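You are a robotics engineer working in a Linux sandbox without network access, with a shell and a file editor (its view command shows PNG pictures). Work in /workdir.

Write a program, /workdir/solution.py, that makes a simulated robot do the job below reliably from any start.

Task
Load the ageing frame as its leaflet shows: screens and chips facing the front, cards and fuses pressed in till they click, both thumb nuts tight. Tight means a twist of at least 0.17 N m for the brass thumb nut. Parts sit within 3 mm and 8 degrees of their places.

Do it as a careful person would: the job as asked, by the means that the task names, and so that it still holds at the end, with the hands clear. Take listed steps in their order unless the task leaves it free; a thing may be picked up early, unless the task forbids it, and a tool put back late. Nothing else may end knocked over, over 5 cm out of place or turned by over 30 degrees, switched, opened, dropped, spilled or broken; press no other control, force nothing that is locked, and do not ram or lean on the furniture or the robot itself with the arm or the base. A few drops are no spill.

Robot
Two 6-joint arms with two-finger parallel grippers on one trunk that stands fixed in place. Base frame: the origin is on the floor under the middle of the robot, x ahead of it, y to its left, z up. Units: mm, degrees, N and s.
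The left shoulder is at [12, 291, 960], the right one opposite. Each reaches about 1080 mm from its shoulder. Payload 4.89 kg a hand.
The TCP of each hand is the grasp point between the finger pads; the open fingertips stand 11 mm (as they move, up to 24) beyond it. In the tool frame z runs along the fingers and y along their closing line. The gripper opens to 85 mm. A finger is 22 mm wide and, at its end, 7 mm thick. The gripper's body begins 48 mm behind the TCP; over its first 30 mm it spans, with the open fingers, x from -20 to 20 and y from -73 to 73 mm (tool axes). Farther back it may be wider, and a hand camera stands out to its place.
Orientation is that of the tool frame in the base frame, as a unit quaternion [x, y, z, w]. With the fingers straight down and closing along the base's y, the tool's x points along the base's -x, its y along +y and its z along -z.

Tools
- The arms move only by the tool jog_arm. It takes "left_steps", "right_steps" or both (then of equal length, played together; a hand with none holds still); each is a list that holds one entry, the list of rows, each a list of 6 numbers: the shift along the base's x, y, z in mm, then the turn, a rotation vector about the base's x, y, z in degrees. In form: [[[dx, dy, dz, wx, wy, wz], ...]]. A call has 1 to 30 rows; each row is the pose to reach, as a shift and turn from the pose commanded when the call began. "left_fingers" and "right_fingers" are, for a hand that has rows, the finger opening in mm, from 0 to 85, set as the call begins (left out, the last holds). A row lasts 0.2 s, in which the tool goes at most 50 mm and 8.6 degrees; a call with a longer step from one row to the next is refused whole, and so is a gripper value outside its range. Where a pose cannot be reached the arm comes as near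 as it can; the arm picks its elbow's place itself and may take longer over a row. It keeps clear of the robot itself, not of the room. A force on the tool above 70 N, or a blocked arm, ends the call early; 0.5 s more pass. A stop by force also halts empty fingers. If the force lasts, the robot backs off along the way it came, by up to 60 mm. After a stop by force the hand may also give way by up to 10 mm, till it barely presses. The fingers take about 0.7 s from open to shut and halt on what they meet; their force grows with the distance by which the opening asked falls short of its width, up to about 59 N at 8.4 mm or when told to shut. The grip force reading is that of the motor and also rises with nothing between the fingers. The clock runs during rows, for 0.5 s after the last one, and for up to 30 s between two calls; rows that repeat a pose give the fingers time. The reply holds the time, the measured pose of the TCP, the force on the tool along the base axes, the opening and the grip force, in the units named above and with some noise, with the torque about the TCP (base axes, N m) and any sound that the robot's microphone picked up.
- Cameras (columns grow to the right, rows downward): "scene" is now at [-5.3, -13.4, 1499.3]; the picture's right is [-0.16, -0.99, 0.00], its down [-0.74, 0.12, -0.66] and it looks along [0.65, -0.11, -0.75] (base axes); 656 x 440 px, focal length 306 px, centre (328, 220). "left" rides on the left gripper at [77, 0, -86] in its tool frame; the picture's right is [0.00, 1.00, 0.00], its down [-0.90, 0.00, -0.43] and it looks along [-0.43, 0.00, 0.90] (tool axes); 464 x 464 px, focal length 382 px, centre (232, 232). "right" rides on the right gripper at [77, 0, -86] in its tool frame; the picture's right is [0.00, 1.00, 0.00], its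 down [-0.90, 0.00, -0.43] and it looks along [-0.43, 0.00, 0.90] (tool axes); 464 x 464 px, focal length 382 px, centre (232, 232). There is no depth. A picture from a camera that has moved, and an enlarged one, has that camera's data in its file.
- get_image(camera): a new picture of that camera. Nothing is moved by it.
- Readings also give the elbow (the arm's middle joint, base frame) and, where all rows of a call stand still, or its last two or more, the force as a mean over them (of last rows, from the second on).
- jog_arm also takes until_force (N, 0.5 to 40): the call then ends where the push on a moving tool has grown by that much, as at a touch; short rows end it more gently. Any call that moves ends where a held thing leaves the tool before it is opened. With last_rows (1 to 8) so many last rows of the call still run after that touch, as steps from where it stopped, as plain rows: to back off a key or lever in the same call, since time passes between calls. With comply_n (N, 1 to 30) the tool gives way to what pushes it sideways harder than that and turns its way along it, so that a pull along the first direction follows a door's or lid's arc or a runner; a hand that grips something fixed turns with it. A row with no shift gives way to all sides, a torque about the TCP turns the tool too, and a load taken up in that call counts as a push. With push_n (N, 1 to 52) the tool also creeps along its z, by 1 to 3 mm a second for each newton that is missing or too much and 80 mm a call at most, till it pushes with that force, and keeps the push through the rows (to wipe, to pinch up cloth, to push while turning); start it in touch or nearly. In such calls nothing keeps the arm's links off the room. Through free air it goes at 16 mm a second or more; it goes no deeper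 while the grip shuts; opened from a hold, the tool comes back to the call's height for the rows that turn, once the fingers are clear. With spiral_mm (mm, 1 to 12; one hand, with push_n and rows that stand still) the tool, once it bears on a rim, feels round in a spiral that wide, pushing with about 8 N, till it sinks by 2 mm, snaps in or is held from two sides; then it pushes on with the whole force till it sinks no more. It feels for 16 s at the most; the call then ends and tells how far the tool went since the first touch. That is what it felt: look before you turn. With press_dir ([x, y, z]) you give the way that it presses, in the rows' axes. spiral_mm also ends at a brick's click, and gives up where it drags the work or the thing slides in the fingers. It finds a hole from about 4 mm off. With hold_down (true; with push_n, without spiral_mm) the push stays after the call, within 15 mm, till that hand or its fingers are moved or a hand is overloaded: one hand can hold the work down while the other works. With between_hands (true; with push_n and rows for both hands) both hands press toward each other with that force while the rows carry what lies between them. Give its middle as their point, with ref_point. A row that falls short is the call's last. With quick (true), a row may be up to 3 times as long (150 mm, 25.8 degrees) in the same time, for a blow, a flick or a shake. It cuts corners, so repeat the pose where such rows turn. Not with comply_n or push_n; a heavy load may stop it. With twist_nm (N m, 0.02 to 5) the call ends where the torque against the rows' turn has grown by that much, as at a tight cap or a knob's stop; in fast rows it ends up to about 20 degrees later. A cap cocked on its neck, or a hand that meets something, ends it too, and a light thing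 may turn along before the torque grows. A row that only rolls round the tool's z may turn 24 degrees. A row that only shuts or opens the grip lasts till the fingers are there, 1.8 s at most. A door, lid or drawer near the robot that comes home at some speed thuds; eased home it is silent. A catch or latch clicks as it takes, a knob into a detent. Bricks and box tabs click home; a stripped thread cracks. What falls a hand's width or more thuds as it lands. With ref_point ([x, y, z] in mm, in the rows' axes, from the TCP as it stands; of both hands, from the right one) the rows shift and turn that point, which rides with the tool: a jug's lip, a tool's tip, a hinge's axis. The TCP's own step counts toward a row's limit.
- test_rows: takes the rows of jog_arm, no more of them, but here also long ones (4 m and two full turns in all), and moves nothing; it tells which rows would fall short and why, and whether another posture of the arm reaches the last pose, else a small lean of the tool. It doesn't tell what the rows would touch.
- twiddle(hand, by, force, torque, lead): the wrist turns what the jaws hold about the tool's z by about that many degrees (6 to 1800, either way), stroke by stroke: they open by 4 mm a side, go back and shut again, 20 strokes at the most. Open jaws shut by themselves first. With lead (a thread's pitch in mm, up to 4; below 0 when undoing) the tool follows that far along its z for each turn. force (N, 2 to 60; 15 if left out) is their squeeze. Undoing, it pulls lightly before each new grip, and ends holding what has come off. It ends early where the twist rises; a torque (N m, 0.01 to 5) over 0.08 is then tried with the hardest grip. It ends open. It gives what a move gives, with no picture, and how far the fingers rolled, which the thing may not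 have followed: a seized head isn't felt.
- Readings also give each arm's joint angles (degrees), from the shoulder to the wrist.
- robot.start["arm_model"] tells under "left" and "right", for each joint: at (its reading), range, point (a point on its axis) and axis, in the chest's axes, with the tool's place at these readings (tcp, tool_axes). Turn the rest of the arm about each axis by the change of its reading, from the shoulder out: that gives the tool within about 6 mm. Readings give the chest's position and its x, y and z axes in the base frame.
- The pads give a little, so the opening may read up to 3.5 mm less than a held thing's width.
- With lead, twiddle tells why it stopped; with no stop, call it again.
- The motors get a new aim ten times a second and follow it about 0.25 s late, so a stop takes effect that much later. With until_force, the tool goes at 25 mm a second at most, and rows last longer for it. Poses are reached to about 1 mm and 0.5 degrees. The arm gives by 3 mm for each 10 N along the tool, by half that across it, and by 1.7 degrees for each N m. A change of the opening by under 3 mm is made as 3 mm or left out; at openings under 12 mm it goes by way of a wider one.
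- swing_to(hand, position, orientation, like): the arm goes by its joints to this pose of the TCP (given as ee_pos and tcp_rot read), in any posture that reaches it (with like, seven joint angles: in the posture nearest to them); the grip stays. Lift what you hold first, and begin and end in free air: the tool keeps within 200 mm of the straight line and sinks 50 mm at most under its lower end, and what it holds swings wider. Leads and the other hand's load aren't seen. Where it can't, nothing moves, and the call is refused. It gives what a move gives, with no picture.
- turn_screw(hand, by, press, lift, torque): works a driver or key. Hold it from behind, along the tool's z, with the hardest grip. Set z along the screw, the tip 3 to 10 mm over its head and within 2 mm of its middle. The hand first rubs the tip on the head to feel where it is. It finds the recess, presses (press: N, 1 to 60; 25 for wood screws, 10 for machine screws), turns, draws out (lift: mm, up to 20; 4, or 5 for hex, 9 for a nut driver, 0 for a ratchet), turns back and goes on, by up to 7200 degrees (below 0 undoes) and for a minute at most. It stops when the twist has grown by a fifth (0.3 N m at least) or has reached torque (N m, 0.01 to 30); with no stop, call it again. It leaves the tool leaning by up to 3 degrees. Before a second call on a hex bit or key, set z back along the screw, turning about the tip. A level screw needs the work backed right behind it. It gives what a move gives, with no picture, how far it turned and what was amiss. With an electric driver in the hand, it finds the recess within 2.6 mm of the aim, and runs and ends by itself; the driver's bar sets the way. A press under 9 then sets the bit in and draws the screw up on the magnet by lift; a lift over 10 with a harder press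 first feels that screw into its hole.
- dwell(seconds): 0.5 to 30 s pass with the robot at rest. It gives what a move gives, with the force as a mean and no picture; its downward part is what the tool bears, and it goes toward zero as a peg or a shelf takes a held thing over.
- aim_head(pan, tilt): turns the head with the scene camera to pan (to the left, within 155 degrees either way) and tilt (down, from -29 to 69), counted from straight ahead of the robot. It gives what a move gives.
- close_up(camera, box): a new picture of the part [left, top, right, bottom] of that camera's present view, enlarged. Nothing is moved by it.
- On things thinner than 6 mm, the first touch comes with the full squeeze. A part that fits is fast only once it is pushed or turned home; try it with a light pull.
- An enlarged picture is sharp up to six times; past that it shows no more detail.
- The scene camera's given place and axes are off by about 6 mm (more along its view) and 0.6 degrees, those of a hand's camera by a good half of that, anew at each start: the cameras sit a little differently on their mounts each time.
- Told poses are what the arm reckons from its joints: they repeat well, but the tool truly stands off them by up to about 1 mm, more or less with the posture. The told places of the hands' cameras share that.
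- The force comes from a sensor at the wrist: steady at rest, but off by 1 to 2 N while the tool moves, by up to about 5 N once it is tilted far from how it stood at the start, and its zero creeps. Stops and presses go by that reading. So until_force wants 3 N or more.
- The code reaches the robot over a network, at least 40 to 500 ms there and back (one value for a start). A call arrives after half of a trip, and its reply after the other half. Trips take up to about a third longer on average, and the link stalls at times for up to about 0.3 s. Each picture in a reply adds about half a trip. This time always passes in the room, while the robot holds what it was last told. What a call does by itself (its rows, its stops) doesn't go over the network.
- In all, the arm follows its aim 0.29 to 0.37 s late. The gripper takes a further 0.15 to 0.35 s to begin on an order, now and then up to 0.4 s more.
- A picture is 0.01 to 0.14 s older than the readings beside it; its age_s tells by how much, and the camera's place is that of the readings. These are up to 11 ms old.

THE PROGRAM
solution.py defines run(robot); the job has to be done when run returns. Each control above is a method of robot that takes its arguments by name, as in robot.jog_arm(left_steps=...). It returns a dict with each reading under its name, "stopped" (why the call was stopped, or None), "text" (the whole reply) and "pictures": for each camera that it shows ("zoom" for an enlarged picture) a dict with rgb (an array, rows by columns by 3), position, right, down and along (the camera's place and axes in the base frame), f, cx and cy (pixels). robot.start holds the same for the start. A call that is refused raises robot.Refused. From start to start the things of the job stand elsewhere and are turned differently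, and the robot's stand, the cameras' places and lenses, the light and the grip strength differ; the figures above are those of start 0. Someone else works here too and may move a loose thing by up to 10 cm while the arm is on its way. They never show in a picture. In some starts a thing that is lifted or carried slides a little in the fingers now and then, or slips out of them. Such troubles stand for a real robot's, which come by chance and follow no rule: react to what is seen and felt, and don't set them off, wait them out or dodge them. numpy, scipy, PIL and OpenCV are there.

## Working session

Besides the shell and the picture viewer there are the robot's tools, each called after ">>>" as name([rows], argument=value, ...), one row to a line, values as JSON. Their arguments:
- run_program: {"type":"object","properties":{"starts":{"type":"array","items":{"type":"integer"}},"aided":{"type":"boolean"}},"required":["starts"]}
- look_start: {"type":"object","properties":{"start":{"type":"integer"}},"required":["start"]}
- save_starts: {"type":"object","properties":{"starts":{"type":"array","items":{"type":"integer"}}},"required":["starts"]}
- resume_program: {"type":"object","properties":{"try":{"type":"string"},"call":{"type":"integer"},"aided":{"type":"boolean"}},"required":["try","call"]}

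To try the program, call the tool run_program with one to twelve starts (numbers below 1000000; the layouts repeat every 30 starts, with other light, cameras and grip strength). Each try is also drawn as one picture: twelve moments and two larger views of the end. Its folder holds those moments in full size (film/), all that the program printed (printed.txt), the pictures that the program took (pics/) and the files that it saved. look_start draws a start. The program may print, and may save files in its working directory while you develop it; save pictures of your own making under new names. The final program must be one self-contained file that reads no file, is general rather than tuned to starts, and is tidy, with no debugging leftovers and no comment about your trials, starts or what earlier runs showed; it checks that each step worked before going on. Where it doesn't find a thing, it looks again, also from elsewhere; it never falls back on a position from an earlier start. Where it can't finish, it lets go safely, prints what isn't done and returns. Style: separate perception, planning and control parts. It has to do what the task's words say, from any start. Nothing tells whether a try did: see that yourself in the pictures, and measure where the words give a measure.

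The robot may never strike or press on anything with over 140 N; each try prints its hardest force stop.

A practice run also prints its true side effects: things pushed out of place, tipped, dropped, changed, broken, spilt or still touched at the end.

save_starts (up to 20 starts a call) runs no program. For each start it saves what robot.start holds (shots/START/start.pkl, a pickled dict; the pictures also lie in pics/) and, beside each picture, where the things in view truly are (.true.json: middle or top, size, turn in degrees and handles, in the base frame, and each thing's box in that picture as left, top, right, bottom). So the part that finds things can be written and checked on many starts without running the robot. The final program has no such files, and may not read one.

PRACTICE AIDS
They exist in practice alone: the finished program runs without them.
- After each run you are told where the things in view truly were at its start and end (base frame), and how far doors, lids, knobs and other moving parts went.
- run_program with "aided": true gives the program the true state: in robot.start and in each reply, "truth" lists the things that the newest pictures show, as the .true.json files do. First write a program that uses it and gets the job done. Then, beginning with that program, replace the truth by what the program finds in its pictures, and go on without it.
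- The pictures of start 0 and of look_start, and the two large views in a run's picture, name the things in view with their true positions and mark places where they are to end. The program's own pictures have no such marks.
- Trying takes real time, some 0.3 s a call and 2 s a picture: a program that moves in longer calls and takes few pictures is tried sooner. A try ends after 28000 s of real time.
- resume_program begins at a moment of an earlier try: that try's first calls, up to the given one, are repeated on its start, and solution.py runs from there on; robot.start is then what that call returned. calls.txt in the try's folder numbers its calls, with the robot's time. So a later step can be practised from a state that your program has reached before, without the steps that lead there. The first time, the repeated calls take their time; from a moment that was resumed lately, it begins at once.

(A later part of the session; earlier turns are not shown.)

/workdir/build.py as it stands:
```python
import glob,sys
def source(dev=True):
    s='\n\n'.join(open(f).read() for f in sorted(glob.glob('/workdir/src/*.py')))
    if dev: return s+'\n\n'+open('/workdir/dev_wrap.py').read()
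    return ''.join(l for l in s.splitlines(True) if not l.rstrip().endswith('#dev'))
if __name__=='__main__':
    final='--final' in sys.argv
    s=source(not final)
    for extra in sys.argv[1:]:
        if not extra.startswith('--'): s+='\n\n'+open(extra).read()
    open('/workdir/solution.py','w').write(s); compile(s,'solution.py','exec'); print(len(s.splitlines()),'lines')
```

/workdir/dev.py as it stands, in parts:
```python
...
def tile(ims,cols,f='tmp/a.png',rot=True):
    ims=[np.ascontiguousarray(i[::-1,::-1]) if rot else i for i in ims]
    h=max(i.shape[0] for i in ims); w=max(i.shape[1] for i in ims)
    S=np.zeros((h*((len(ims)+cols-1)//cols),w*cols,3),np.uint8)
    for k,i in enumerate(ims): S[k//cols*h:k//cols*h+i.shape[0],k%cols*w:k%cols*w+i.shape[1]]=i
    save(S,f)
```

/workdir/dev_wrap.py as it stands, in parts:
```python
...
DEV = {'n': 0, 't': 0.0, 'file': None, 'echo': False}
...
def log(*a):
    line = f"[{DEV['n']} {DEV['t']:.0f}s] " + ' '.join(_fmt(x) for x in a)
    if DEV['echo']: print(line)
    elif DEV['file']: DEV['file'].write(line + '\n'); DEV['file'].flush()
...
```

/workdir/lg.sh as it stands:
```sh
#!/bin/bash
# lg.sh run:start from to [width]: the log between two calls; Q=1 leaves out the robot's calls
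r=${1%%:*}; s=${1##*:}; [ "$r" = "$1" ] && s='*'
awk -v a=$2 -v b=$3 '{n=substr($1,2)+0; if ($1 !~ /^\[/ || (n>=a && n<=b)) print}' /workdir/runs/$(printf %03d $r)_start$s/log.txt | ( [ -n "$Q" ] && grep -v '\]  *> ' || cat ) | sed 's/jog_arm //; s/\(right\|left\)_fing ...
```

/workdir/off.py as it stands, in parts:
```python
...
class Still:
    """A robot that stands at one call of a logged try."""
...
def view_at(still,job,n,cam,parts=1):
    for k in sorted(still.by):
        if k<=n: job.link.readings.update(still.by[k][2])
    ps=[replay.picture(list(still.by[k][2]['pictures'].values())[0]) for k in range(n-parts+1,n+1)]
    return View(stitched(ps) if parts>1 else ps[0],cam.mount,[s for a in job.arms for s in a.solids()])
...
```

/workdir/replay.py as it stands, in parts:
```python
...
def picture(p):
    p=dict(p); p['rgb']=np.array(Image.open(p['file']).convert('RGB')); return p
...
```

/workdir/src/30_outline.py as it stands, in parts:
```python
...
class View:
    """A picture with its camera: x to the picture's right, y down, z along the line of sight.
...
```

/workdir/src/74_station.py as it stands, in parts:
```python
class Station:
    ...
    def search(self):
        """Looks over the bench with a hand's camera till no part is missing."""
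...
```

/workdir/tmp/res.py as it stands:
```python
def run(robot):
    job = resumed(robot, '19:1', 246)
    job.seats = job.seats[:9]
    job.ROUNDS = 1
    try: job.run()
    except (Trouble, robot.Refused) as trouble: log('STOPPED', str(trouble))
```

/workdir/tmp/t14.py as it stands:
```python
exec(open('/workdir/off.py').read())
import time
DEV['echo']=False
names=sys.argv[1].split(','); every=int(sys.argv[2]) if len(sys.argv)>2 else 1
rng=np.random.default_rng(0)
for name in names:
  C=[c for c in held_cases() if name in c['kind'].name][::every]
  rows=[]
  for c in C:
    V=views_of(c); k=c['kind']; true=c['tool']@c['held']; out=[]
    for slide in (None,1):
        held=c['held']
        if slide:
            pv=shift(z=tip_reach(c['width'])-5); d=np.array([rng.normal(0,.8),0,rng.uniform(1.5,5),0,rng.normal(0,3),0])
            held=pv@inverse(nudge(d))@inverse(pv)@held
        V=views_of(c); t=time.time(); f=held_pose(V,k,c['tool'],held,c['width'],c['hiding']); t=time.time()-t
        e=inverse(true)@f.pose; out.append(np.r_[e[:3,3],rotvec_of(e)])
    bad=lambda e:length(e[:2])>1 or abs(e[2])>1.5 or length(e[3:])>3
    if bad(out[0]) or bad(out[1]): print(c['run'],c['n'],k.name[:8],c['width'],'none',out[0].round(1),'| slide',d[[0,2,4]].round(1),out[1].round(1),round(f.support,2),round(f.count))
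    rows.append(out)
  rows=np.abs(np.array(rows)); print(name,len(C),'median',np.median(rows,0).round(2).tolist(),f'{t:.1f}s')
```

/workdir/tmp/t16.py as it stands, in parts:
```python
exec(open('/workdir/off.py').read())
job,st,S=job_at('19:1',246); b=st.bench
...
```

```bash
cd /workdir
grep -H 'left the tool' runs/021*/log.txt | sed 's/jog_arm //; s/  */ /g; s/runs.021_//; s/.log.txt//' | cut -c1-260
python3 - <<'E'
import glob,re,numpy as np
for f in sorted(glob.glob('/workdir/runs/021*/log.txt')):
    mv=''; k=0
    L=open(f).read().splitlines()
    for i,l in enumerate(L):
        if ' MOVE ' in l: mv=' '.join(l.split()[3:6]); k=0
        if ' in hand ' in l:
            k+=1
            v=np.array(re.search(r'\[([^\]]*)\]',l[l.index('in hand'):]).group(1).split(),float)
            m=re.search(r'truth \(\(\[([^\]]*)\], (\d+), (\d+)',l)
            t=np.array(m.group(1).split(),float) if m else np.zeros(3); dt=abs(int(m.group(2))-int(m.group(3))) if m else 0
            if 'display' in mv and m: dt=abs(abs(int(m.group(2))-90)-int(m.group(3)))
            if abs(v[[0,2]]).max()>1.2 or abs(v[4])>2 or abs(t).max()>1.9 or dt>2: print(f.split('_')[1][5:-8],l.split()[0],mv,k,'fit',v[[0,2,4]].round(1),'true',t,m and m.group(2,3))
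E
```

```text
start14:[453 1203s] > r 21 {} [520.1 83.6 856.4] F [ 0.7 -0.3 0.1] M [ 0.03 0.12 -0.05] w 0.00 g 51.30 stops so far: 1, the hardest at 70 N | stopped in row 4 (right hand): the held thing left the tool; the commanded pose is now the measured one
start14:[515 1323s] > r 15 {} [442.4 -20.3 880.9] F [ 0.7 -0.5 0.7] M [ 0.08 0.11 -0.02] w 0.00 g 57.80 stops so far: 1, the hardest at 70 N | stopped in row 4 (right hand): the held thing left the tool; the commanded pose is now the measured one
start8:[181 398s] > r 13 {} [ 797.5 -216.7 829.3] F [ 0.7 -0.6 -0.3] M [ 0.07 0.07 -0.01] w 0.00 g 44.50 stopped in row 5 (right hand): the held thing left the tool; the commanded pose is now the measured one
14 [43 pattern card seat 1 fit [-0.3  2.8  0.1] true [0. 0. 0.] None
14 [89 driver card 2 1 fit [-0.3  2.   0.2] true [ 0.7  0.3 -1.7] ('0', '0')
14 [470 cradle 4 seat 1 fit [0.4 6.2 0.6] true [ 0.4 -0.2 -7.3] ('2', '0')
14 [478 cradle 4 seat 2 fit [-0.2  1.3  1.1] true [ 0.1 -0.4 -0.9] ('1', '0')
14 [532 display 2 seat 1 fit [ 0.2  5.2 -0.6] true [-0.5  0.7 -5.7] ('90', '0')
16 [480 cradle 4 seat 2 fit [-0.4  1.3  0.6] true [-0.3 -0.4 -0.3] ('0', '0')
2 [126 pattern card seat 1 fit [-1.5  2.   2.1] true [-1.8 -0.3 -2.4] ('0', '2')
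2 [166 driver card 2 1 fit [-0.6  1.7  0.1] true [-0.7  0.2 -0.7] ('0', '0')
5 [464 cradle 3 seat 1 fit [-0.3  1.6  0.8] true [ 0.3 -0.4  0.1] ('1', '0')
5 [471 cradle 3 seat 2 fit [ 0.1 -0.   0.1] true [-0.2 -0.5  2.4] ('1', '0')
6 [325 thumb nut 1 1 fit [ 0.5 -1.4  0.3] true [0. 0. 0.] None
7 [395 thumb nut 1 1 fit [ 0.8 -1.3  0.4] true [0. 0. 0.] None
7 [440 cradle 1 seat 1 fit [-0.1  5.3 -0.5] true [-0.2 -0.1 -4.8] ('1', '0')
7 [488 cradle 3 seat 1 fit [-0.5  2.9  0.5] true [ 0.4 -0.5 -2.2] ('1', '0')
7 [532 display 1 seat 1 fit [ 0.2  3.5 -0.4] true [ 0.   0.  -3.8] ('90', '0')
8 [226 fuse 2 seat 4 fit [ 0. -0. -0.] true [1.1 1.2 2.2] ('1', '0')
```

```bash
cd /workdir && ./lg.sh 21:14 450 462 170 | cut -c1-170 | grep -v 'facing\|settle' | head -16; echo; ./lg.sh 21:14 512 526 170 | grep -v 'facing\|settle' | head -18; echo; ./lg.sh 21:8 179 200 170 | grep -v 'facing\|settle' | head -14; grep -h 'the hardest at 70' runs/021_start14/log.txt | head -1 | cut -c1-330
```

```text
[450 1198s] > r 6 {until_force:4} [520.2 83.6 766.9] F [0.9 0.1 0.3] M [-0.02 0.15 -0.04] w 28.40 g 0.10 stops so far: 1, the hardest at 70 N
[451 1200s] > r 1 {f:0} [520.2 83.6 766.9] F [0.8 0.1 0.5] M [-0.01 0.12 -0.04] w 20 g 71.50 stops so far: 1, the hardest at 70 N
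[451 1200s] take 0.43 20 [-0.25 -0.32 0.43] [ 0.06 -0.14 -0.35]
[452 1202s] > r 5 {} [520.2 83.7 780.9] F [ 0.8 0.2 -0.2] M [-0.03 0.13 -0.02] w 20 g 71.50 stops so far: 1, the hardest at 70 N
[453 1203s] > r 21 {} [520.1 83.6 856.4] F [ 0.7 -0.3 0.1] M [ 0.03 0.12 -0.05] w 0 g 51.30 stops so far: 1, the hardest at 70 N | stopped in row 4 (right hand): the held
[454 1205s] > r 5 {f:28} [520.1 83.5 896.7] F [0.9 0. 0.3] M [ 0. 0.14 -0.02] w 28 g 0.10 stops so far: 1, the hardest at 70 N
[454 1205s] MISHAP cradle 4 it slipped out of the fingers
[455 1210s] > r 19 {} [ 380.4 -399.9 1099.5] F [1.1 0.1 0.2] M [-0.01 0.18 -0.02] w 28 g 0 stops so far: 1, the hardest at 70 N
[459 1210s] found cradle [-255.78 26.31 -20.88] -49.80 0.01 score 0.69 1
[459 1210s] MOVE cradle 4 seat right ((0, 0, 9), 0, 0, 4) 0.37 from [-255.78 26.31 -28. 0.01 -0. -4.85]
[460 1217s] > r 19 {f:85} [521.4 84.1 821.7] F [0.8 0.1 0.5] M [-0.02 0.14 -0.02] w 85.20 g 0.10 stops so far: 1, the hardest at 70 N
[461 1217s] inspect cradle 0 [-255.44 26.59 -28.05 -0.01 0.01 -4.82] moved [ 0.44 -0.04 -0.04 0. 0.02 0.03] 1 165
[462 1220s] > r 7 {f:28} [522.2 84.9 796.4] F [0.9 0.1 0.8] M [-0.02 0.14 -0.02] w 28 g 0 stops so far: 1, the hardest at 70 N

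[512 1318s] > r 6 {until_force:4} [442.1 -20.5 798.6] F [ 0.5 -0.3 0.7] M [ 0.05 0.08 -0.01] w 12.80 g 0 stops so far: 1, the hardest at 70 N
[513 1319s] > r 1 {f:0} [441.8 -20.8 798.5] F [-0.7 -1.8 0.6] M [ 0.01 0.17 -0.07] w 2 g 65 stops so far: 1, the hardest at 70 N
[513 1319s] take 0.52 2 [-0.31 0.74 0.43] [-0.2 0.33 0.04]
[514 1321s] > r 5 {} [442.8 -19.9 812.7] F [0.7 0. 0.3] M [ 0.01 0.12 -0.02] w 2 g 65.20 stops so far: 1, the hardest at 70 N
[515 1323s] > r 15 {} [442.4 -20.3 880.9] F [ 0.7 -0.5 0.7] M [ 0.08 0.11 -0.02] w 0 g 57.80 stops so far: 1, the hardest at 70 N | stopped in row 4 (right hand): the hel
[516 1324s] > r 5 {f:13.30} [442.4 -20.3 921.2] F [ 0.4 -0.3 0.2] M [ 0.04 0.07 -0.02] w 12.80 g 0 stops so far: 1, the hardest at 70 N
[516 1324s] MISHAP display 2 it slipped out of the fingers
[517 1328s] > r 16 {} [ 380. -400.2 1099.6] F [ 1.1 -0.3 0.4] M [ 0.06 0.18 -0.01] w 12.80 g 0 stops so far: 1, the hardest at 70 N
[521 1328s] found display [-265.98 -108.69 30. ] -44.97 1.90 score 0.74 0.63
[521 1328s] MOVE display 2 seat right ((2, 0, 38), 0, 0, 5.50) 0.51 from [-239.22 -109.29 -24. -1.9 -0.01 -0.01]
[522 1335s] > r 16 {f:85} [409.4 -53.7 853.3] F [ 1.2 -0.5 0.9] M [ 0.08 0.17 -0.02] w 85.20 g 0 stops so far: 1, the hardest at 70 N
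[523 1335s] inspect display 0 [-239.46 -109.04 -24.02 -1.87 0.01 0.15] moved [ 0.01 0.35 -0.02 0.04 0. 0.16] 0.50 211
[524 1339s] > r 7 {f:13.30} [441. -22.1 828. ] F [ 1. -0.4 0.3] M [ 0.06 0.16 -0.02] w 13.60 g 0 stops so far: 1, the hardest at 70 N
[525 1340s] > r 3 {} [441.3 -22. 827.7] F [ 1. -0.1 0.5] M [ 0.03 0.16 -0.02] w 13.60 g 0.10 stops so far: 1, the hardest at 70 N
[526 1342s] > r 6 {until_force:4} [441.4 -21.9 804. ] F [ 0.8 -0.2 0.6] M [ 0.04 0.12 -0.02] w 13.60 g 0.10 stops so far: 1, the hardest at 70 N

[179 394s] > r 1 {f:0} [ 809.5 -270.1 777.8] F [ 0.2 -0.3 0. ] M [0.03 0.03 0.01] w 5.30 g 54.10 
[179 394s] take 0.21 5.30 [-0.85 -0.04 0.3 ] [ 0.12 -0.3 0.11]
[180 396s] > r 5 {} [ 809.4 -270.2 791.2] F [ 0.2 -0.1 -1.1] M [0.01 0.03 0. ] w 5.30 g 54.30 
[181 398s] > r 13 {} [ 797.5 -216.7 829.3] F [ 0.7 -0.6 -0.3] M [ 0.07 0.07 -0.01] w 0 g 44.50 stopped in row 5 (right hand): the held thing left the tool; the commanded 
[182 400s] > r 5 {f:13} [ 797.3 -216.3 868.8] F [ 0.2 0. -1. ] M [-0.01 0.04 -0.01] w 12.70 g 0 
[182 400s] MISHAP fuse 2 it slipped out of the fingers
[183 405s] > r 18 {} [ 380.1 -399.9 1100.5] F [ 0.5 -1. -0.6] M [0.14 0.06 0. ] w 12.70 g 0 
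[187 405s] found fuse [200.49 -70.84 -10.3 ] -44.67 0 score 0.74 1
[187 405s] MOVE fuse 2 seat right ((0, 0, 14), 0, 0, 4) 0.27 from [200.49 -70.84 -23.3 0. 0. 0.28]
[188 414s] > r 18 {f:85} [ 811. -270.8 832.3] F [ 0.1 -0.7 -0.2] M [0.08 0. 0. ] w 85.20 g 0.20 
[189 414s] inspect fuse 0 [200.13 -70.58 -23.31 -0. 0. -0.45] moved [-0.07 0.44 -0. -0. 0. -0.73] 1 145
[190 418s] > r 6 {f:13} [ 810. -270.9 807.5] F [ 0.3 -0.5 -0.2] M [0.05 0.05 0.01] w 13.30 g 0 
[191 420s] > r 3 {} [ 810.5 -270.5 807.7] F [ 0.2 -0.3 -0.5] M [0.03 0.04 0. ] w 13.30 g 0.10 
[192 422s] > r 7 {until_force:4} [ 810.5 -270.7 783.9] F [0. 0. 0.5] M [-0.02 0. 0. ] w 13.30 g 0.10 
[274 529s]   > jog_arm r 9 {until_force:40} [ 743.4 -138.7  813.1] F [-1.  -0.9  4.5] M [-0.02  0.15 -0.03] w 0.00 g 56.90 heard: snap | stops so far: 1, the hardest at 70 N | stopped in row 9 (right hand): the force on the tool passed its limit at 70 N (the readings are from after the stop); the commanded pose is now the measur
```

```bash
cd /workdir && Q=1 ./lg.sh 21:2 0 290 190 | grep -v 'settle\|facing\|as taken\|  slid\|frame as\|above\|contact\|eased\|found [bgcdt]' | sed -n '4,200p' | awk '!/driver card|push 12/ || /MISHAP/' | cut -c1-175 | head -70
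```

```text
[22 51s] calibrated right [ 754.91 -186.31 767.53] -45.15 [-0.1 0.07 0.03 -0.04 -2.61 -3.09 -0.31 0.06 0.34 0.48] 0.95
[27 56s] leaflet [ 6. 214. -28.] -45.15 0.54
[27 56s] rack candidate [ 216.69 -233.71 -28. ] 0.09 0.05 0.02
[27 56s] rack candidate [-214. -176. -28.] 0.08 0 0
[27 56s] rack candidate [ 216.63 -173.53 -28. ] 0.09 0.04 0.03
[27 56s] rack candidate [-215.46 -139.39 -28. ] 0.15 0.21 0
[27 56s] rack candidate [ 198.24 -139.21 -28. ] 0.14 0.12 0.05
[27 56s] rack candidate [-170. -94. -28.] 0.09 0 0
[27 56s] rack candidate [-213.11 -87.15 -28. ] 0.16 0.73 0
[27 56s] rack candidate [198.32 -88.27 -28. ] 0.17 0.30 0.07
[27 56s] rack candidate [-264.76 -87.24 -28. ] 0.15 0.63 0
[27 56s] rack candidate [-213.1 -54.43 -28. ] 0.19 0.26 0
[27 56s] rack candidate [198.42 -24.12 -28. ] 0.13 0.15 0.05
[27 56s] rack candidate [-212. -14. -28.] 0.11 0 0
[27 56s] rack candidate [-264.81 7.79 -28. ] 0.11 0.25 0
[27 56s] rack candidate [198.03 10.62 -28. ] 0.13 0.16 0.03
[27 56s] rack candidate [-172. 22. -28.] 0.15 0 0
[27 56s] rack candidate [-329.35 36.49 -28. ] 0.09 0.41 0
[27 56s] rack candidate [195.75 40.88 -28. ] 0.08 0 0.02
[27 56s] rack candidate [-172. 58. -28.] 0.12 0 0
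[27 56s] rack candidate [-230. 60. -28.] 0.09 0 0
[27 56s] rack candidate [197.2 72.01 -28. ] 0.11 0 0
[27 56s] rack candidate [-220. 104. -28.] 0.10 0 0
[27 56s] rack candidate [-168. 124. -28.] 0.09 0 0
[27 56s] rack candidate [-220. 146. -28.] 0.10 0 0
[31 71s] rack [-212.68 -87.56 -28. ] [ 0.43 -0.41 0.08] 0.70
[31 71s] found fuse [ 221.69 -146.93 -25.4 ] 160.61 90.13 score 0.58 0.57
[31 71s] search (fuse) [-20. 110. -28.]
[36 76s] search (fuse) [ -20. -110. -28.]
[41 80s] search (fuse) [220. 110. -28.]
[46 86s] search (fuse) [ 220. -110. -28.]
[51 92s] search (fuse) [-260. 110. -28.]
[56 98s] search (fuse) [-260. -110. -28.]
[61 103s] search (fuse) [-20. 110. -28.]
[66 111s] search (fuse) [ -20. -110. -28.]
[71 116s] search (fuse) [220. 110. -28.]
[76 122s] search (fuse) [ 220. -110. -28.]
[81 128s] search (fuse) [-260. 110. -28.]
[86 134s] search (fuse) [-260. -110. -28.]
[91 138s] MOVE pattern card seat right ((0, 0, 39), 0, 0, 4.50) 0.61 from [211.55 86.45 -23.96 2.56 0.05 0.16]
[93 147s] inspect blue pattern card 0 [212.12 86.81 -23.97 2.72 0.11 -0.16] moved [ 0.66 -0.15 -0. 0.16 -0.06 -0.32] 0.97 179
[100 160s] take -0.90 7.90 [ 0.24 -0.89 -0.64] [-0.08 -0.12 0.02]
[104 166s] slid [-0.44 -0. 0.25 0. -0.12 -0. 0. 0. -0.14 0.03] 0.94 124 63.39
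[104 166s] in hand [-0.12 -0. -0.02 0.04 -0. -0.04 0. -0.01 -0.29 -0.01] 0.94 124 truth (([-0.3 0.1 0.5], 0, 0, (783, 827)))
[114 187s] seated [-89.95 62.8 2.26 0.05 1.93 0.04] 0.91 (([-88.7 62.99 22.47], (768, 812), -45, 0))
[114 187s] MISHAP pattern card it doesn't sit right
[114 187s] MOVE pattern card seat right ((0, 0, 39), 180, 0, 4.50) 1.86 from [-89.95 62.8 2.26 0.05 1.93 0.04]
[116 194s] inspect blue pattern card 0 [-87.27 63.03 2.25 -0.06 1.9 0.01] moved [ 2.05 -1.74 -0.01 -0.1 0.06 -0.03] 0.86 173
[123 207s] take -0.35 7.90 [-0.37 0.27 -0.44] [-0.1 0.1 -0.15]
[126 209s] slid [-1.49 0.01 2.01 -0.32 2.12 0.13 -0.38 -0.01 -0.21 -0.17] 0.95 132 64.91
[126 209s] in hand [-1.49 0.01 2.01 -0.32 2.12 0.13 -0.38 -0.01 -0.21 -0.17] 0.95 132 truth (([-1.8 -0.3 -2.4], 0, 2, (782, 826)))
[136 229s] seated [-87.41 62.96 0.16 -0.2 -0.44 0.15] 0.89 (([-88.7 62.99 22.47], (768, 812), -45, 0))
[143 247s] take -0.60 7.90 [-0.1 0.49 -0.48] [ 0.11 -0.09 -0.05]
[147 254s] slid [-0.25 0. 0.81 -0.48 0.08 -0.02 -0.05 0. -0.09 0.08] 0.98 133 75.32
[147 254s] in hand [ 0.08 -0. 0.14 -0.42 0.01 -0.03 -0.05 0.02 -0.23 -0.08] 0.97 136 truth (([-1.2 0.7 -0.5], 1, 0, (782, 826)))
[155 271s] seated [-33.43 63.28 1.25 0.43 1.23 -0.23] 0.98 (([-32.85 63.84 22.47], (768, 812), -45, 0))
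[162 285s] take 0.31 7.90 [ 0.31 -0.4 0.28] [ 0.27 -0.05 -0.06]
[166 291s] slid [-0.55 -0. 1.7 -0.02 0.14 -0.08 0.04 0.01 -0.16 0.1 ] 0.96 125 66.16
[166 291s] in hand [-0.55 -0. 1.7 -0.02 0.14 -0.08 0.04 0.01 -0.16 0.1 ] 0.96 125 truth (([-0.7 0.2 -0.7], 0, 0, (782, 826)))
[176 312s] seated [10.6 63.2 1.23 0.26 1.45 -0.13] 0.96 (([11. 63.95 22.47], (768, 812), -45, 0))
[184 331s] take 0.24 7.90 [-0.27 -0.08 0.3 ] [0.19 0.04 0.05]
[188 338s] slid [-0.17 0. 0.11 1.08 -0.32 0.02 0.01 -0. -0.15 -0.05] 0.84 123 50.34
[188 338s] in hand [-0.06 0. -0.01 1.08 -0.07 0.02 0.02 -0.01 -0.12 -0.08] 0.82 124 truth (([-0.8 0.7 0.3], 2, 0, (783, 827)))
[198 357s] seated [56.5 62.87 0.28 -0.39 -0.43 -0.38] 0.90 (([54.84 64.07 22.47], (768, 812), -46, 0))
[205 371s] take -0.05 7.90 [ 0.61 -0.27 0.29] [ 0.07 -0.13 -0.19]
[209 377s] slid [-0.41 0. 0.2 0.9 0.05 0.04 -0.11 -0. -0.14 -0.05] 0.78 107 35.55
[209 377s] in hand [-0.11 0. -0.01 0.92 -0.07 0.02 -0.1 -0.01 -0.15 -0.14] 0.77 108 truth (([-0.5 0.7 0.2], 2, 0, (783, 827)))
[219 397s] seated [100.61 63.16 0.18 -0.32 -0.49 -0.2 ] 1 (([99.39 63.48 22.47], (768, 812), -45, 0))
[221 408s] inspect fuse 0 [ 227.36 -159.13 -25.53 31.46 -107.16 -107.15] moved [-0.34 -0.36 -0.13 0.86 1.38 8.52] 0.77 147
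[223 412s] inspect fuse 1 [ 224.82 -159.71 -23.99 11.73 -101.22 -105.98] moved [-2.2 1.39 1.41 10.15 13.71 -4.38] 0.98 277
```

```bash
cd /workdir && for s in 3 8; do echo START $s; Q=1 ./lg.sh 21:$s 0 1000 190 | grep 'rack \[\|fuse\|DRAG\|take\|STOP' | grep -v 'facing\|search\|as taken' | awk 'f||/MOVE fuse 3/{f=1;print;next} /rack|found/' | cut -c1-165 | head -34; done
```

```text
START 3
[31 68s] rack [200.19 -87.23 -28. ] [-0.3 0.77 0.03] 0.60
[31 68s] found fuse [ 268.58 -123.43 -25.4 ] 63.93 89.78 score 0.84 1
[31 68s] found fuse [223.8 -81.54 -25.4 ] 171.37 89.98 score 0.67 0
[31 68s] found fuse [201.15 -36.88 -10.3 ] -44.70 0 score 0.70 1
[31 68s] found fuse [ 201.62 -139.05 -10.3 ] -44.79 0 score 0.66 1
[36 73s] found fuse [222.37 -82.48 -25.4 ] 172.34 89.98 score 0.64 0.69
[202 396s] MOVE fuse 3 (rest, [ 50.81 -35.81 2.6 84.92 35.18 35.18]) right ((0, -1.80, 13), -90, -105, 3) 26.57 from [ 255.93 -127. -25.4 59.01 83.29 83.29]
[204 410s] inspect fuse 2 [ 255.86 -127.07 -25.85 58.72 83.36 83.31] moved [-0.1 0. -0.45 -0.2 -0.01 0.13] 1 390
[211 423s] take -1.05 18.90 [-0.15 -0.5 -0.63] [-0.05 -0.14 -0.06]
[222 443s] MOVE fuse 3 (rest, [ 200.15 -36.23 -23.3 -0. -0. -179.96]) right ((0, -1.80, 14.50), -90, -35, 3) 15.74 from [ 50.69 -35.33 2.6 84.89 35.29 35.29]
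[224 458s] inspect fuse 0 [ 50.33 -35.02 2.56 84.78 35.47 35.22] moved [-0.03 0.48 -0.04 -0.02 0.17 0.08] 1 135
[231 472s] take -0.69 18.90 [ 0.54 -1.08 -0.1 ] [0.39 0.09 0.13]
[244 497s] MOVE fuse 3 seat right ((0, 0, 14), 180, 0, 4) 0.24 from [ 200.26 -36.32 -22.82 0.06 0.11 -179.95]
[246 501s] inspect fuse 0 [200.16 -36.37 -22.83 -0.06 -0.13 179.51] moved [-0.11 0.04 -0.01 0.01 -0.01 -0.54] 1 145
[253 514s] take 0.02 5.30 [-0.65 -0.13 0.02] [0.11 0.13 0.02]
[271 547s] inspect fuse 0 [212.93 -72.21 -25.26 87. 29.64 28.61] moved [ 2.33 26.82 0.14 0.6 -1.09 179.75] 0.92 85
[273 552s] inspect fuse 1 [213.13 -71.3 -21.52 89.2 37.54 14.4 ] moved [ 0.78 0.5 3.88 8.65 11.88 -3.98] 1 287
[278 562s] DRAG right [ 220.05 -86.7 6.91 -122.05 -122.05 -10.68] [ 246.05 -86.7 6.91 -122.05 -122.05 -10.68]
[286 598s] inspect fuse 0 [238.94 -71.32 -25.4 87.25 25.98 25.98] moved [ 0. 0. 0. -0. -0. 0.] 0 117
[290 598s] found fuse [226.5 -82.6 -25.4] 175.28 89.84 score 0.90 0.98
[292 607s] inspect fuse 0 [ 235.1 -92.6 -25.55 37.46 -103.66 -104.23] moved [ 0.07 -0.19 -0.15 0.44 0.25 -0.32] 0.99 137
[294 612s] inspect fuse 1 [ 234.38 -92.24 -27.57 31.2 -88.25 -113.59] moved [-0.25 0.76 -2.17 14.88 0.14 0.51] 1 262
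[299 622s] DRAG right [ 226.24 -87.16 4.57 -122.05 -122.05 -10.68] [ 244.24 -87.16 4.57 -122.05 -122.05 -10.68]
[309 660s] inspect fuse 0 [235.79 -72.78 -25.4 85.89 31.72 31.72] moved [ 2.05 25.92 0. -0. 0. 180. ] 0 119
[313 660s] found fuse [227.29 -82.46 -25.4 ] -178.90 90.28 score 0.93 1
[315 670s] inspect fuse 0 [217.55 -73.73 -25.45 84.35 36.53 35.54] moved [ -0.95 26.06 -0.05 1.08 0.08 179.97] 1 115
[317 675s] inspect fuse 1 [236.62 -91.54 -25.82 41.95 -99.7 -99.79] moved [ 0.86 -26.08 -0.42 -1.05 0.51 -179.82] 1 258
[322 684s] DRAG right [ 227.22 -87.05 1.72 -122.05 -122.05 -10.68] [ 243.22 -87.05 1.72 -122.05 -122.05 -10.68]
[332 721s] inspect fuse 0 [233.82 -73.58 -25.4 84.62 36.19 36.19] moved [ -0.57 25.99 0. 0. 0. 180. ] 0 119
[336 721s] found fuse [228.09 -82.16 -25.4 ] 2.10 89.98 score 0.93 0.96
[338 730s] inspect fuse 0 [218.72 -73.19 -25.44 84.24 37.06 36.01] moved [ 0.21 -0.03 -0.04 -0.01 0.71 -0.37] 1 118
[340 735s] inspect fuse 1 [237.67 -90.99 -25.51 41.85 -99.88 -98.52] moved [ 0.78 -25.99 -0.11 -2.24 -0.33 -179.88] 1 261
[345 745s] DRAG right [ 228.18 -86.61 1.72 -122.05 -122.05 -10.68] [ 242.18 -86.61 1.72 -122.05 -122.05 -10.68]
[355 782s] inspect fuse 0 [232.69 -73.23 -25.4 84.48 36.64 36.64] moved [ -0.83 25.99 0. 0. 0. 180. ] 0 119
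START 8
[31 77s] rack [200.12 -87.57 -28. ] [ 0.69 -0.16 0.02] 0.48
[31 77s] found fuse [272.98 -86.19 -25.4 ] 168.69 89.99 score 0.85 1
[31 77s] found fuse [ 199.92 -139.13 -10.3 ] -44.75 0 score 0.73 1
[31 77s] found fuse [200.39 -70.91 -10.3 ] -44.64 0 score 0.72 1
[31 77s] found fuse [200.66 -36.79 -10.3 ] -44.36 0 score 0.73 1
[187 405s] found fuse [200.49 -70.84 -10.3 ] -44.67 0 score 0.74 1
[237 511s] MOVE fuse 3 seat right ((0, 0, 14), 0, 0, 4) 0.27 from [200.66 -36.79 -23.3 0. 0. 0.59]
[239 515s] inspect fuse 0 [200.13 -36.69 -23.31 -0. -0. -0.2 ] moved [-0.31 0.44 -0. -0. 0. -0.79] 1 144
[244 527s] take -0.69 5.30 [-0.36 0.13 -0.59] [-0.32 0.13 -0.24]
[263 572s] inspect fuse 0 [ 280.39 -96.89 -25.41 32.89 -108.7 -108.93] moved [ 0.23 -0.06 -0.01 -0.23 -0.67 -0.68] 1 118
[265 579s] inspect fuse 1 [ 280.14 -96.85 -26.3 31.59 -107.25 -109.12] moved [-0.15 0.21 -0.9 1.15 0.13 0.22] 1 230
[265 579s] MOVE fuse 4 (rest, [200.12 -36.57 -23.3 0. 0. 179.99]) right ((0, -1.80, 14.50), -90, -35, 3) 15.73 from [ 280.14 -96.85 -25.4 32.31 -108.42 -108.42]
[268 593s] inspect fuse 2 [ 280.15 -96.85 -26.22 31.6 -107.52 -108.8 ] moved [ 0.01 -0. -0.82 0.89 0.29 0.03] 0.63 366
[274 610s] take -0.18 0 [ 0.95 -0.98 0.7 ] [-0.02 -0.05 -0.09]
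[276 614s] MISHAP fuse 4 the fingers didn't get hold of it
[279 630s] inspect fuse 0 [265.91 -75.1 -25.4 87.24 26.02 26.02] moved [ 5.29 25.46 0. -0. -0. 180. ] 0 141
[283 630s] found fuse [300.76 -41.87 -25.4 ] 172.79 89.98 score 0.91 1
[286 650s] inspect fuse 0 [ 308.33 -51.89 -25.45 35.55 -105.17 -105.59] moved [-0.09 0.47 -0.05 0.41 0.34 -0. ] 1 134
[291 662s] DRAG right [290.88 -41.61 2.29 0. 160. -0. ] [278.88 -41.61 2.29 0. 160. -0. ]
[298 698s] inspect fuse 0 [ 296.33 -51.89 -25.4 36.07 -105.54 -105.54] moved [ 0. 0. 0. 0. 0. -0.] 0 138
[302 698s] found fuse [299.25 -41.21 -25.4 ] -6.38 89.87 score 0.94 1
[304 711s] inspect fuse 0 [ 307.27 -51.72 -25.43 36.98 -104.4 -104.76] moved [ -3.2 -26.02 -0.03 -0.16 0.4 -179.43] 1 136
[309 722s] DRAG right [289.57 -41.64 2.29 0. 160. -0. ] [277.57 -41.64 2.29 0. 160. -0. ]
[316 757s] inspect fuse 0 [ 295.27 -51.72 -25.4 37.2 -104.65 -104.65] moved [-0. 0. 0. -0. 0. 0.] 0 138
[320 757s] found fuse [298.29 -40.15 -25.4 ] -2.04 89.96 score 0.89 0.98
[322 769s] inspect fuse 0 [ 307.32 -49.71 -25.41 39.76 -102.02 -102.21] moved [ -0.82 -26.14 -0.01 0.45 -0.37 179.97] 1 135
[322 769s] MOVE fuse 4 (rest, [200.12 -36.57 -23.3 0. 0. 179.99]) right ((0, -1.80, 14.50), -90, -35, 3) 15.97 from [ 307.32 -49.71 -25.4 40.14 -102.23 -102.23]
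[325 786s] inspect fuse 1 [290.8 -31.23 -25.45 87.26 34.07 33.55] moved [ 1.36 24.75 -0.05 0.71 2.91 -179.81] 0.74 228
[325 786s] MISHAP fuse 4 the grip doesn't suit
[330 799s] DRAG right [290.17 -40.73 2.29 0. 160. -0. ] [278.17 -40.73 2.29 0. 160. -0. ]
[339 838s] inspect fuse 0 [ 296.54 -50.23 -25.4 40.27 -102.12 -102.12] moved [ -0.87 -25.99 0. -0. -0. 180. ] 0 138
[343 838s] found fuse [297.94 -40.7 -25.4 ] 178.40 90.05 score 0.91 1
[345 850s] inspect fuse 0 [289.25 -31.38 -25.31 85.54 33.96 33.58] moved [ 0.8 25.73 0.09 0.21 -0.45 179.82] 1 115
[350 860s] DRAG right [288.97 -43.32 2.29 -20.9 158.76 3.69] [285.87 -31.73 2.29 -20.9 158.76 3.69]
```

```bash
cd /workdir && for s in 11 15; do echo START $s; Q=1 ./lg.sh 21:$s 0 1000 190 | grep 'rack \[\|fuse\|DRAG\|STOP' | grep -v 'facing\|search\|as taken\|seat right' | cut -c1-150 | head -16; done; cat > tmp/t15.py <<'E'
exec(open('/workdir/off.py').read())
DEV['echo']=False
ims=[]
for run,ns in (('21:3',(271,273)),('21:3',(292,294)),('21:8',(263,265)),('21:8',(268,322)),('21:2',(221,223)),('21:15',()),('21:11',())):
    L=open(f'/workdir/runs/021_start{run[3:]}/log.txt').read().splitlines()
    if not ns:
        I=[l for l in L if 'inspect fuse' in l]; k=[i for i,l in enumerate(I) if 'inspect fuse 1' in l]
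        ns=[int(I[i].split()[0][1:]) for j in k[:2] for i in (j-1,j)]
    S=Still(run)
    for n in ns:
        v=View(replay.picture(list(S.by[n][2]['pictures'].values())[0]))
        im=cv2.resize(np.clip(v.rgb*150/np.percentile(v.rgb,70),0,255).astype(np.uint8),(300,300)); cv2.putText(im,f'{run} {n}',(4,16),0,.55,(255,255,0),2); ims.append(im)
dev.tile(ims,5,rot=False)
E
python3 tmp/t15.py
```

```text
START 11
[31 79s] rack [199.56 -88.93 -28. ] [-0.02 -0.78 0. ] 0.58
[31 79s] found fuse [ 197.16 -158.03 -25.37] -177.20 89.99 score 0.81 0.50
[31 79s] found fuse [180.8 -81.31 -21.4 ] 122.38 89.97 score 0.88 0.73
[31 79s] found fuse [200.11 -36.58 -10.3 ] -44.66 0 score 0.65 1
[31 79s] found fuse [ 200.69 -104.31 -10.3 ] -44.78 0 score 0.68 0.92
[145 336s] inspect fuse 0 [ 200.12 -104.73 -23.31 -0. -0. -0.26] moved [-0.71 0.11 -0. -0. 0. -0.42] 1 145
[169 386s] inspect fuse 0 [200.32 -36.68 -23.31 -0. 0. -0.25] moved [ 0.08 -0.22 -0. -0. 0. -0.53] 1 142
[194 447s] inspect fuse 0 [176.78 -93.61 -21.67 19.24 116.73 119. ] moved [-0.55 1.1 -0.26 1.26 -0.38 -5.25] 1 125
[196 452s] inspect fuse 1 [177.21 -93.64 -22.79 19.35 114.9 122.37] moved [ 0.28 -0.33 -1.12 2.12 -1.52 0.82] 0.96 245
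[198 466s] inspect fuse 0 [ 204.4 -166.31 -25.29 55.51 -88.08 -87.57] moved [-1.36 2. 0.08 -0.47 0.16 16.55] 0.88 120
[200 471s] inspect fuse 1 [ 203.84 -164.29 -22.79 73.39 -74.76 -93.56] moved [ 1.03 1.82 2.61 7.23 -14.45 8.34] 1 300
[205 485s] DRAG right [172.81 -76.49 6.32 166.49 -44.61 29.36] [ 148.81 -118.06 6.32 166.49 -44.61 29.36]
[215 537s] inspect fuse 0 [ 153.21 -135.23 -25.4 17.75 118.08 118.08] moved [ 0. 0. 0. 0. -0. 0.] 0 123
[219 537s] found fuse [180.38 -83.27 -25.4 ] 115.71 89.71 score 0.92 0.98
[221 554s] inspect fuse 0 [175.98 -96.21 -25.43 21.47 115.04 115.46] moved [-0.55 -0.4 -0.03 -0.3 -0.47 -2.27] 1 118
[223 559s] inspect fuse 1 [174.28 -96.03 -23.33 11.5 110.08 110.95] moved [-1.08 1.33 2.07 -8.47 -6.3 -0.8 ] 1 305
START 15
[31 70s] rack [200.14 -87.53 -28. ] [-2.4 -0.27 0.07] 0.61
[31 70s] found fuse [178.68 -62.97 -25.4 ] 86.75 89.96 score 0.86 0.45
[31 70s] found fuse [199.97 -36.77 -10.3 ] -43.96 0 score 0.64 0.92
[31 70s] found fuse [ 199.49 -138.7 -10.3 ] -44.54 0 score 0.58 0.93
[31 70s] found fuse [ 199.81 -104.73 -10.3 ] -43.94 0 score 0.61 1
[142 287s] inspect fuse 0 [ 200.43 -138.87 -23.3 0. -0. -0.3 ] moved [ 0.54 -0.79 -0. -0. 0. -0.76] 1 143
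[168 333s] inspect fuse 0 [ 200.43 -104.83 -23.31 0. -0. -0.29] moved [ 0.36 -0.51 -0. -0. 0. -1.34] 1 142
[193 377s] inspect fuse 0 [200.36 -36.93 -23.3 0. -0. -0.23] moved [ 0.16 -0.39 -0. -0. 0. -1.26] 1 145
[215 421s] inspect fuse 0 [187.78 -56. -25.33 83.88 -39.5 -39.14] moved [ 24.35 -2.25 0.07 -0.48 0.19 177.92] 1 139
[217 426s] inspect fuse 1 [187.09 -56.04 -22.73 85.26 -46.76 -34.21] moved [-0.52 0.46 2.67 -6.56 -4.58 -1.36] 1 283
[222 435s] STOPPED no part for fuse 4 was found within reach
```

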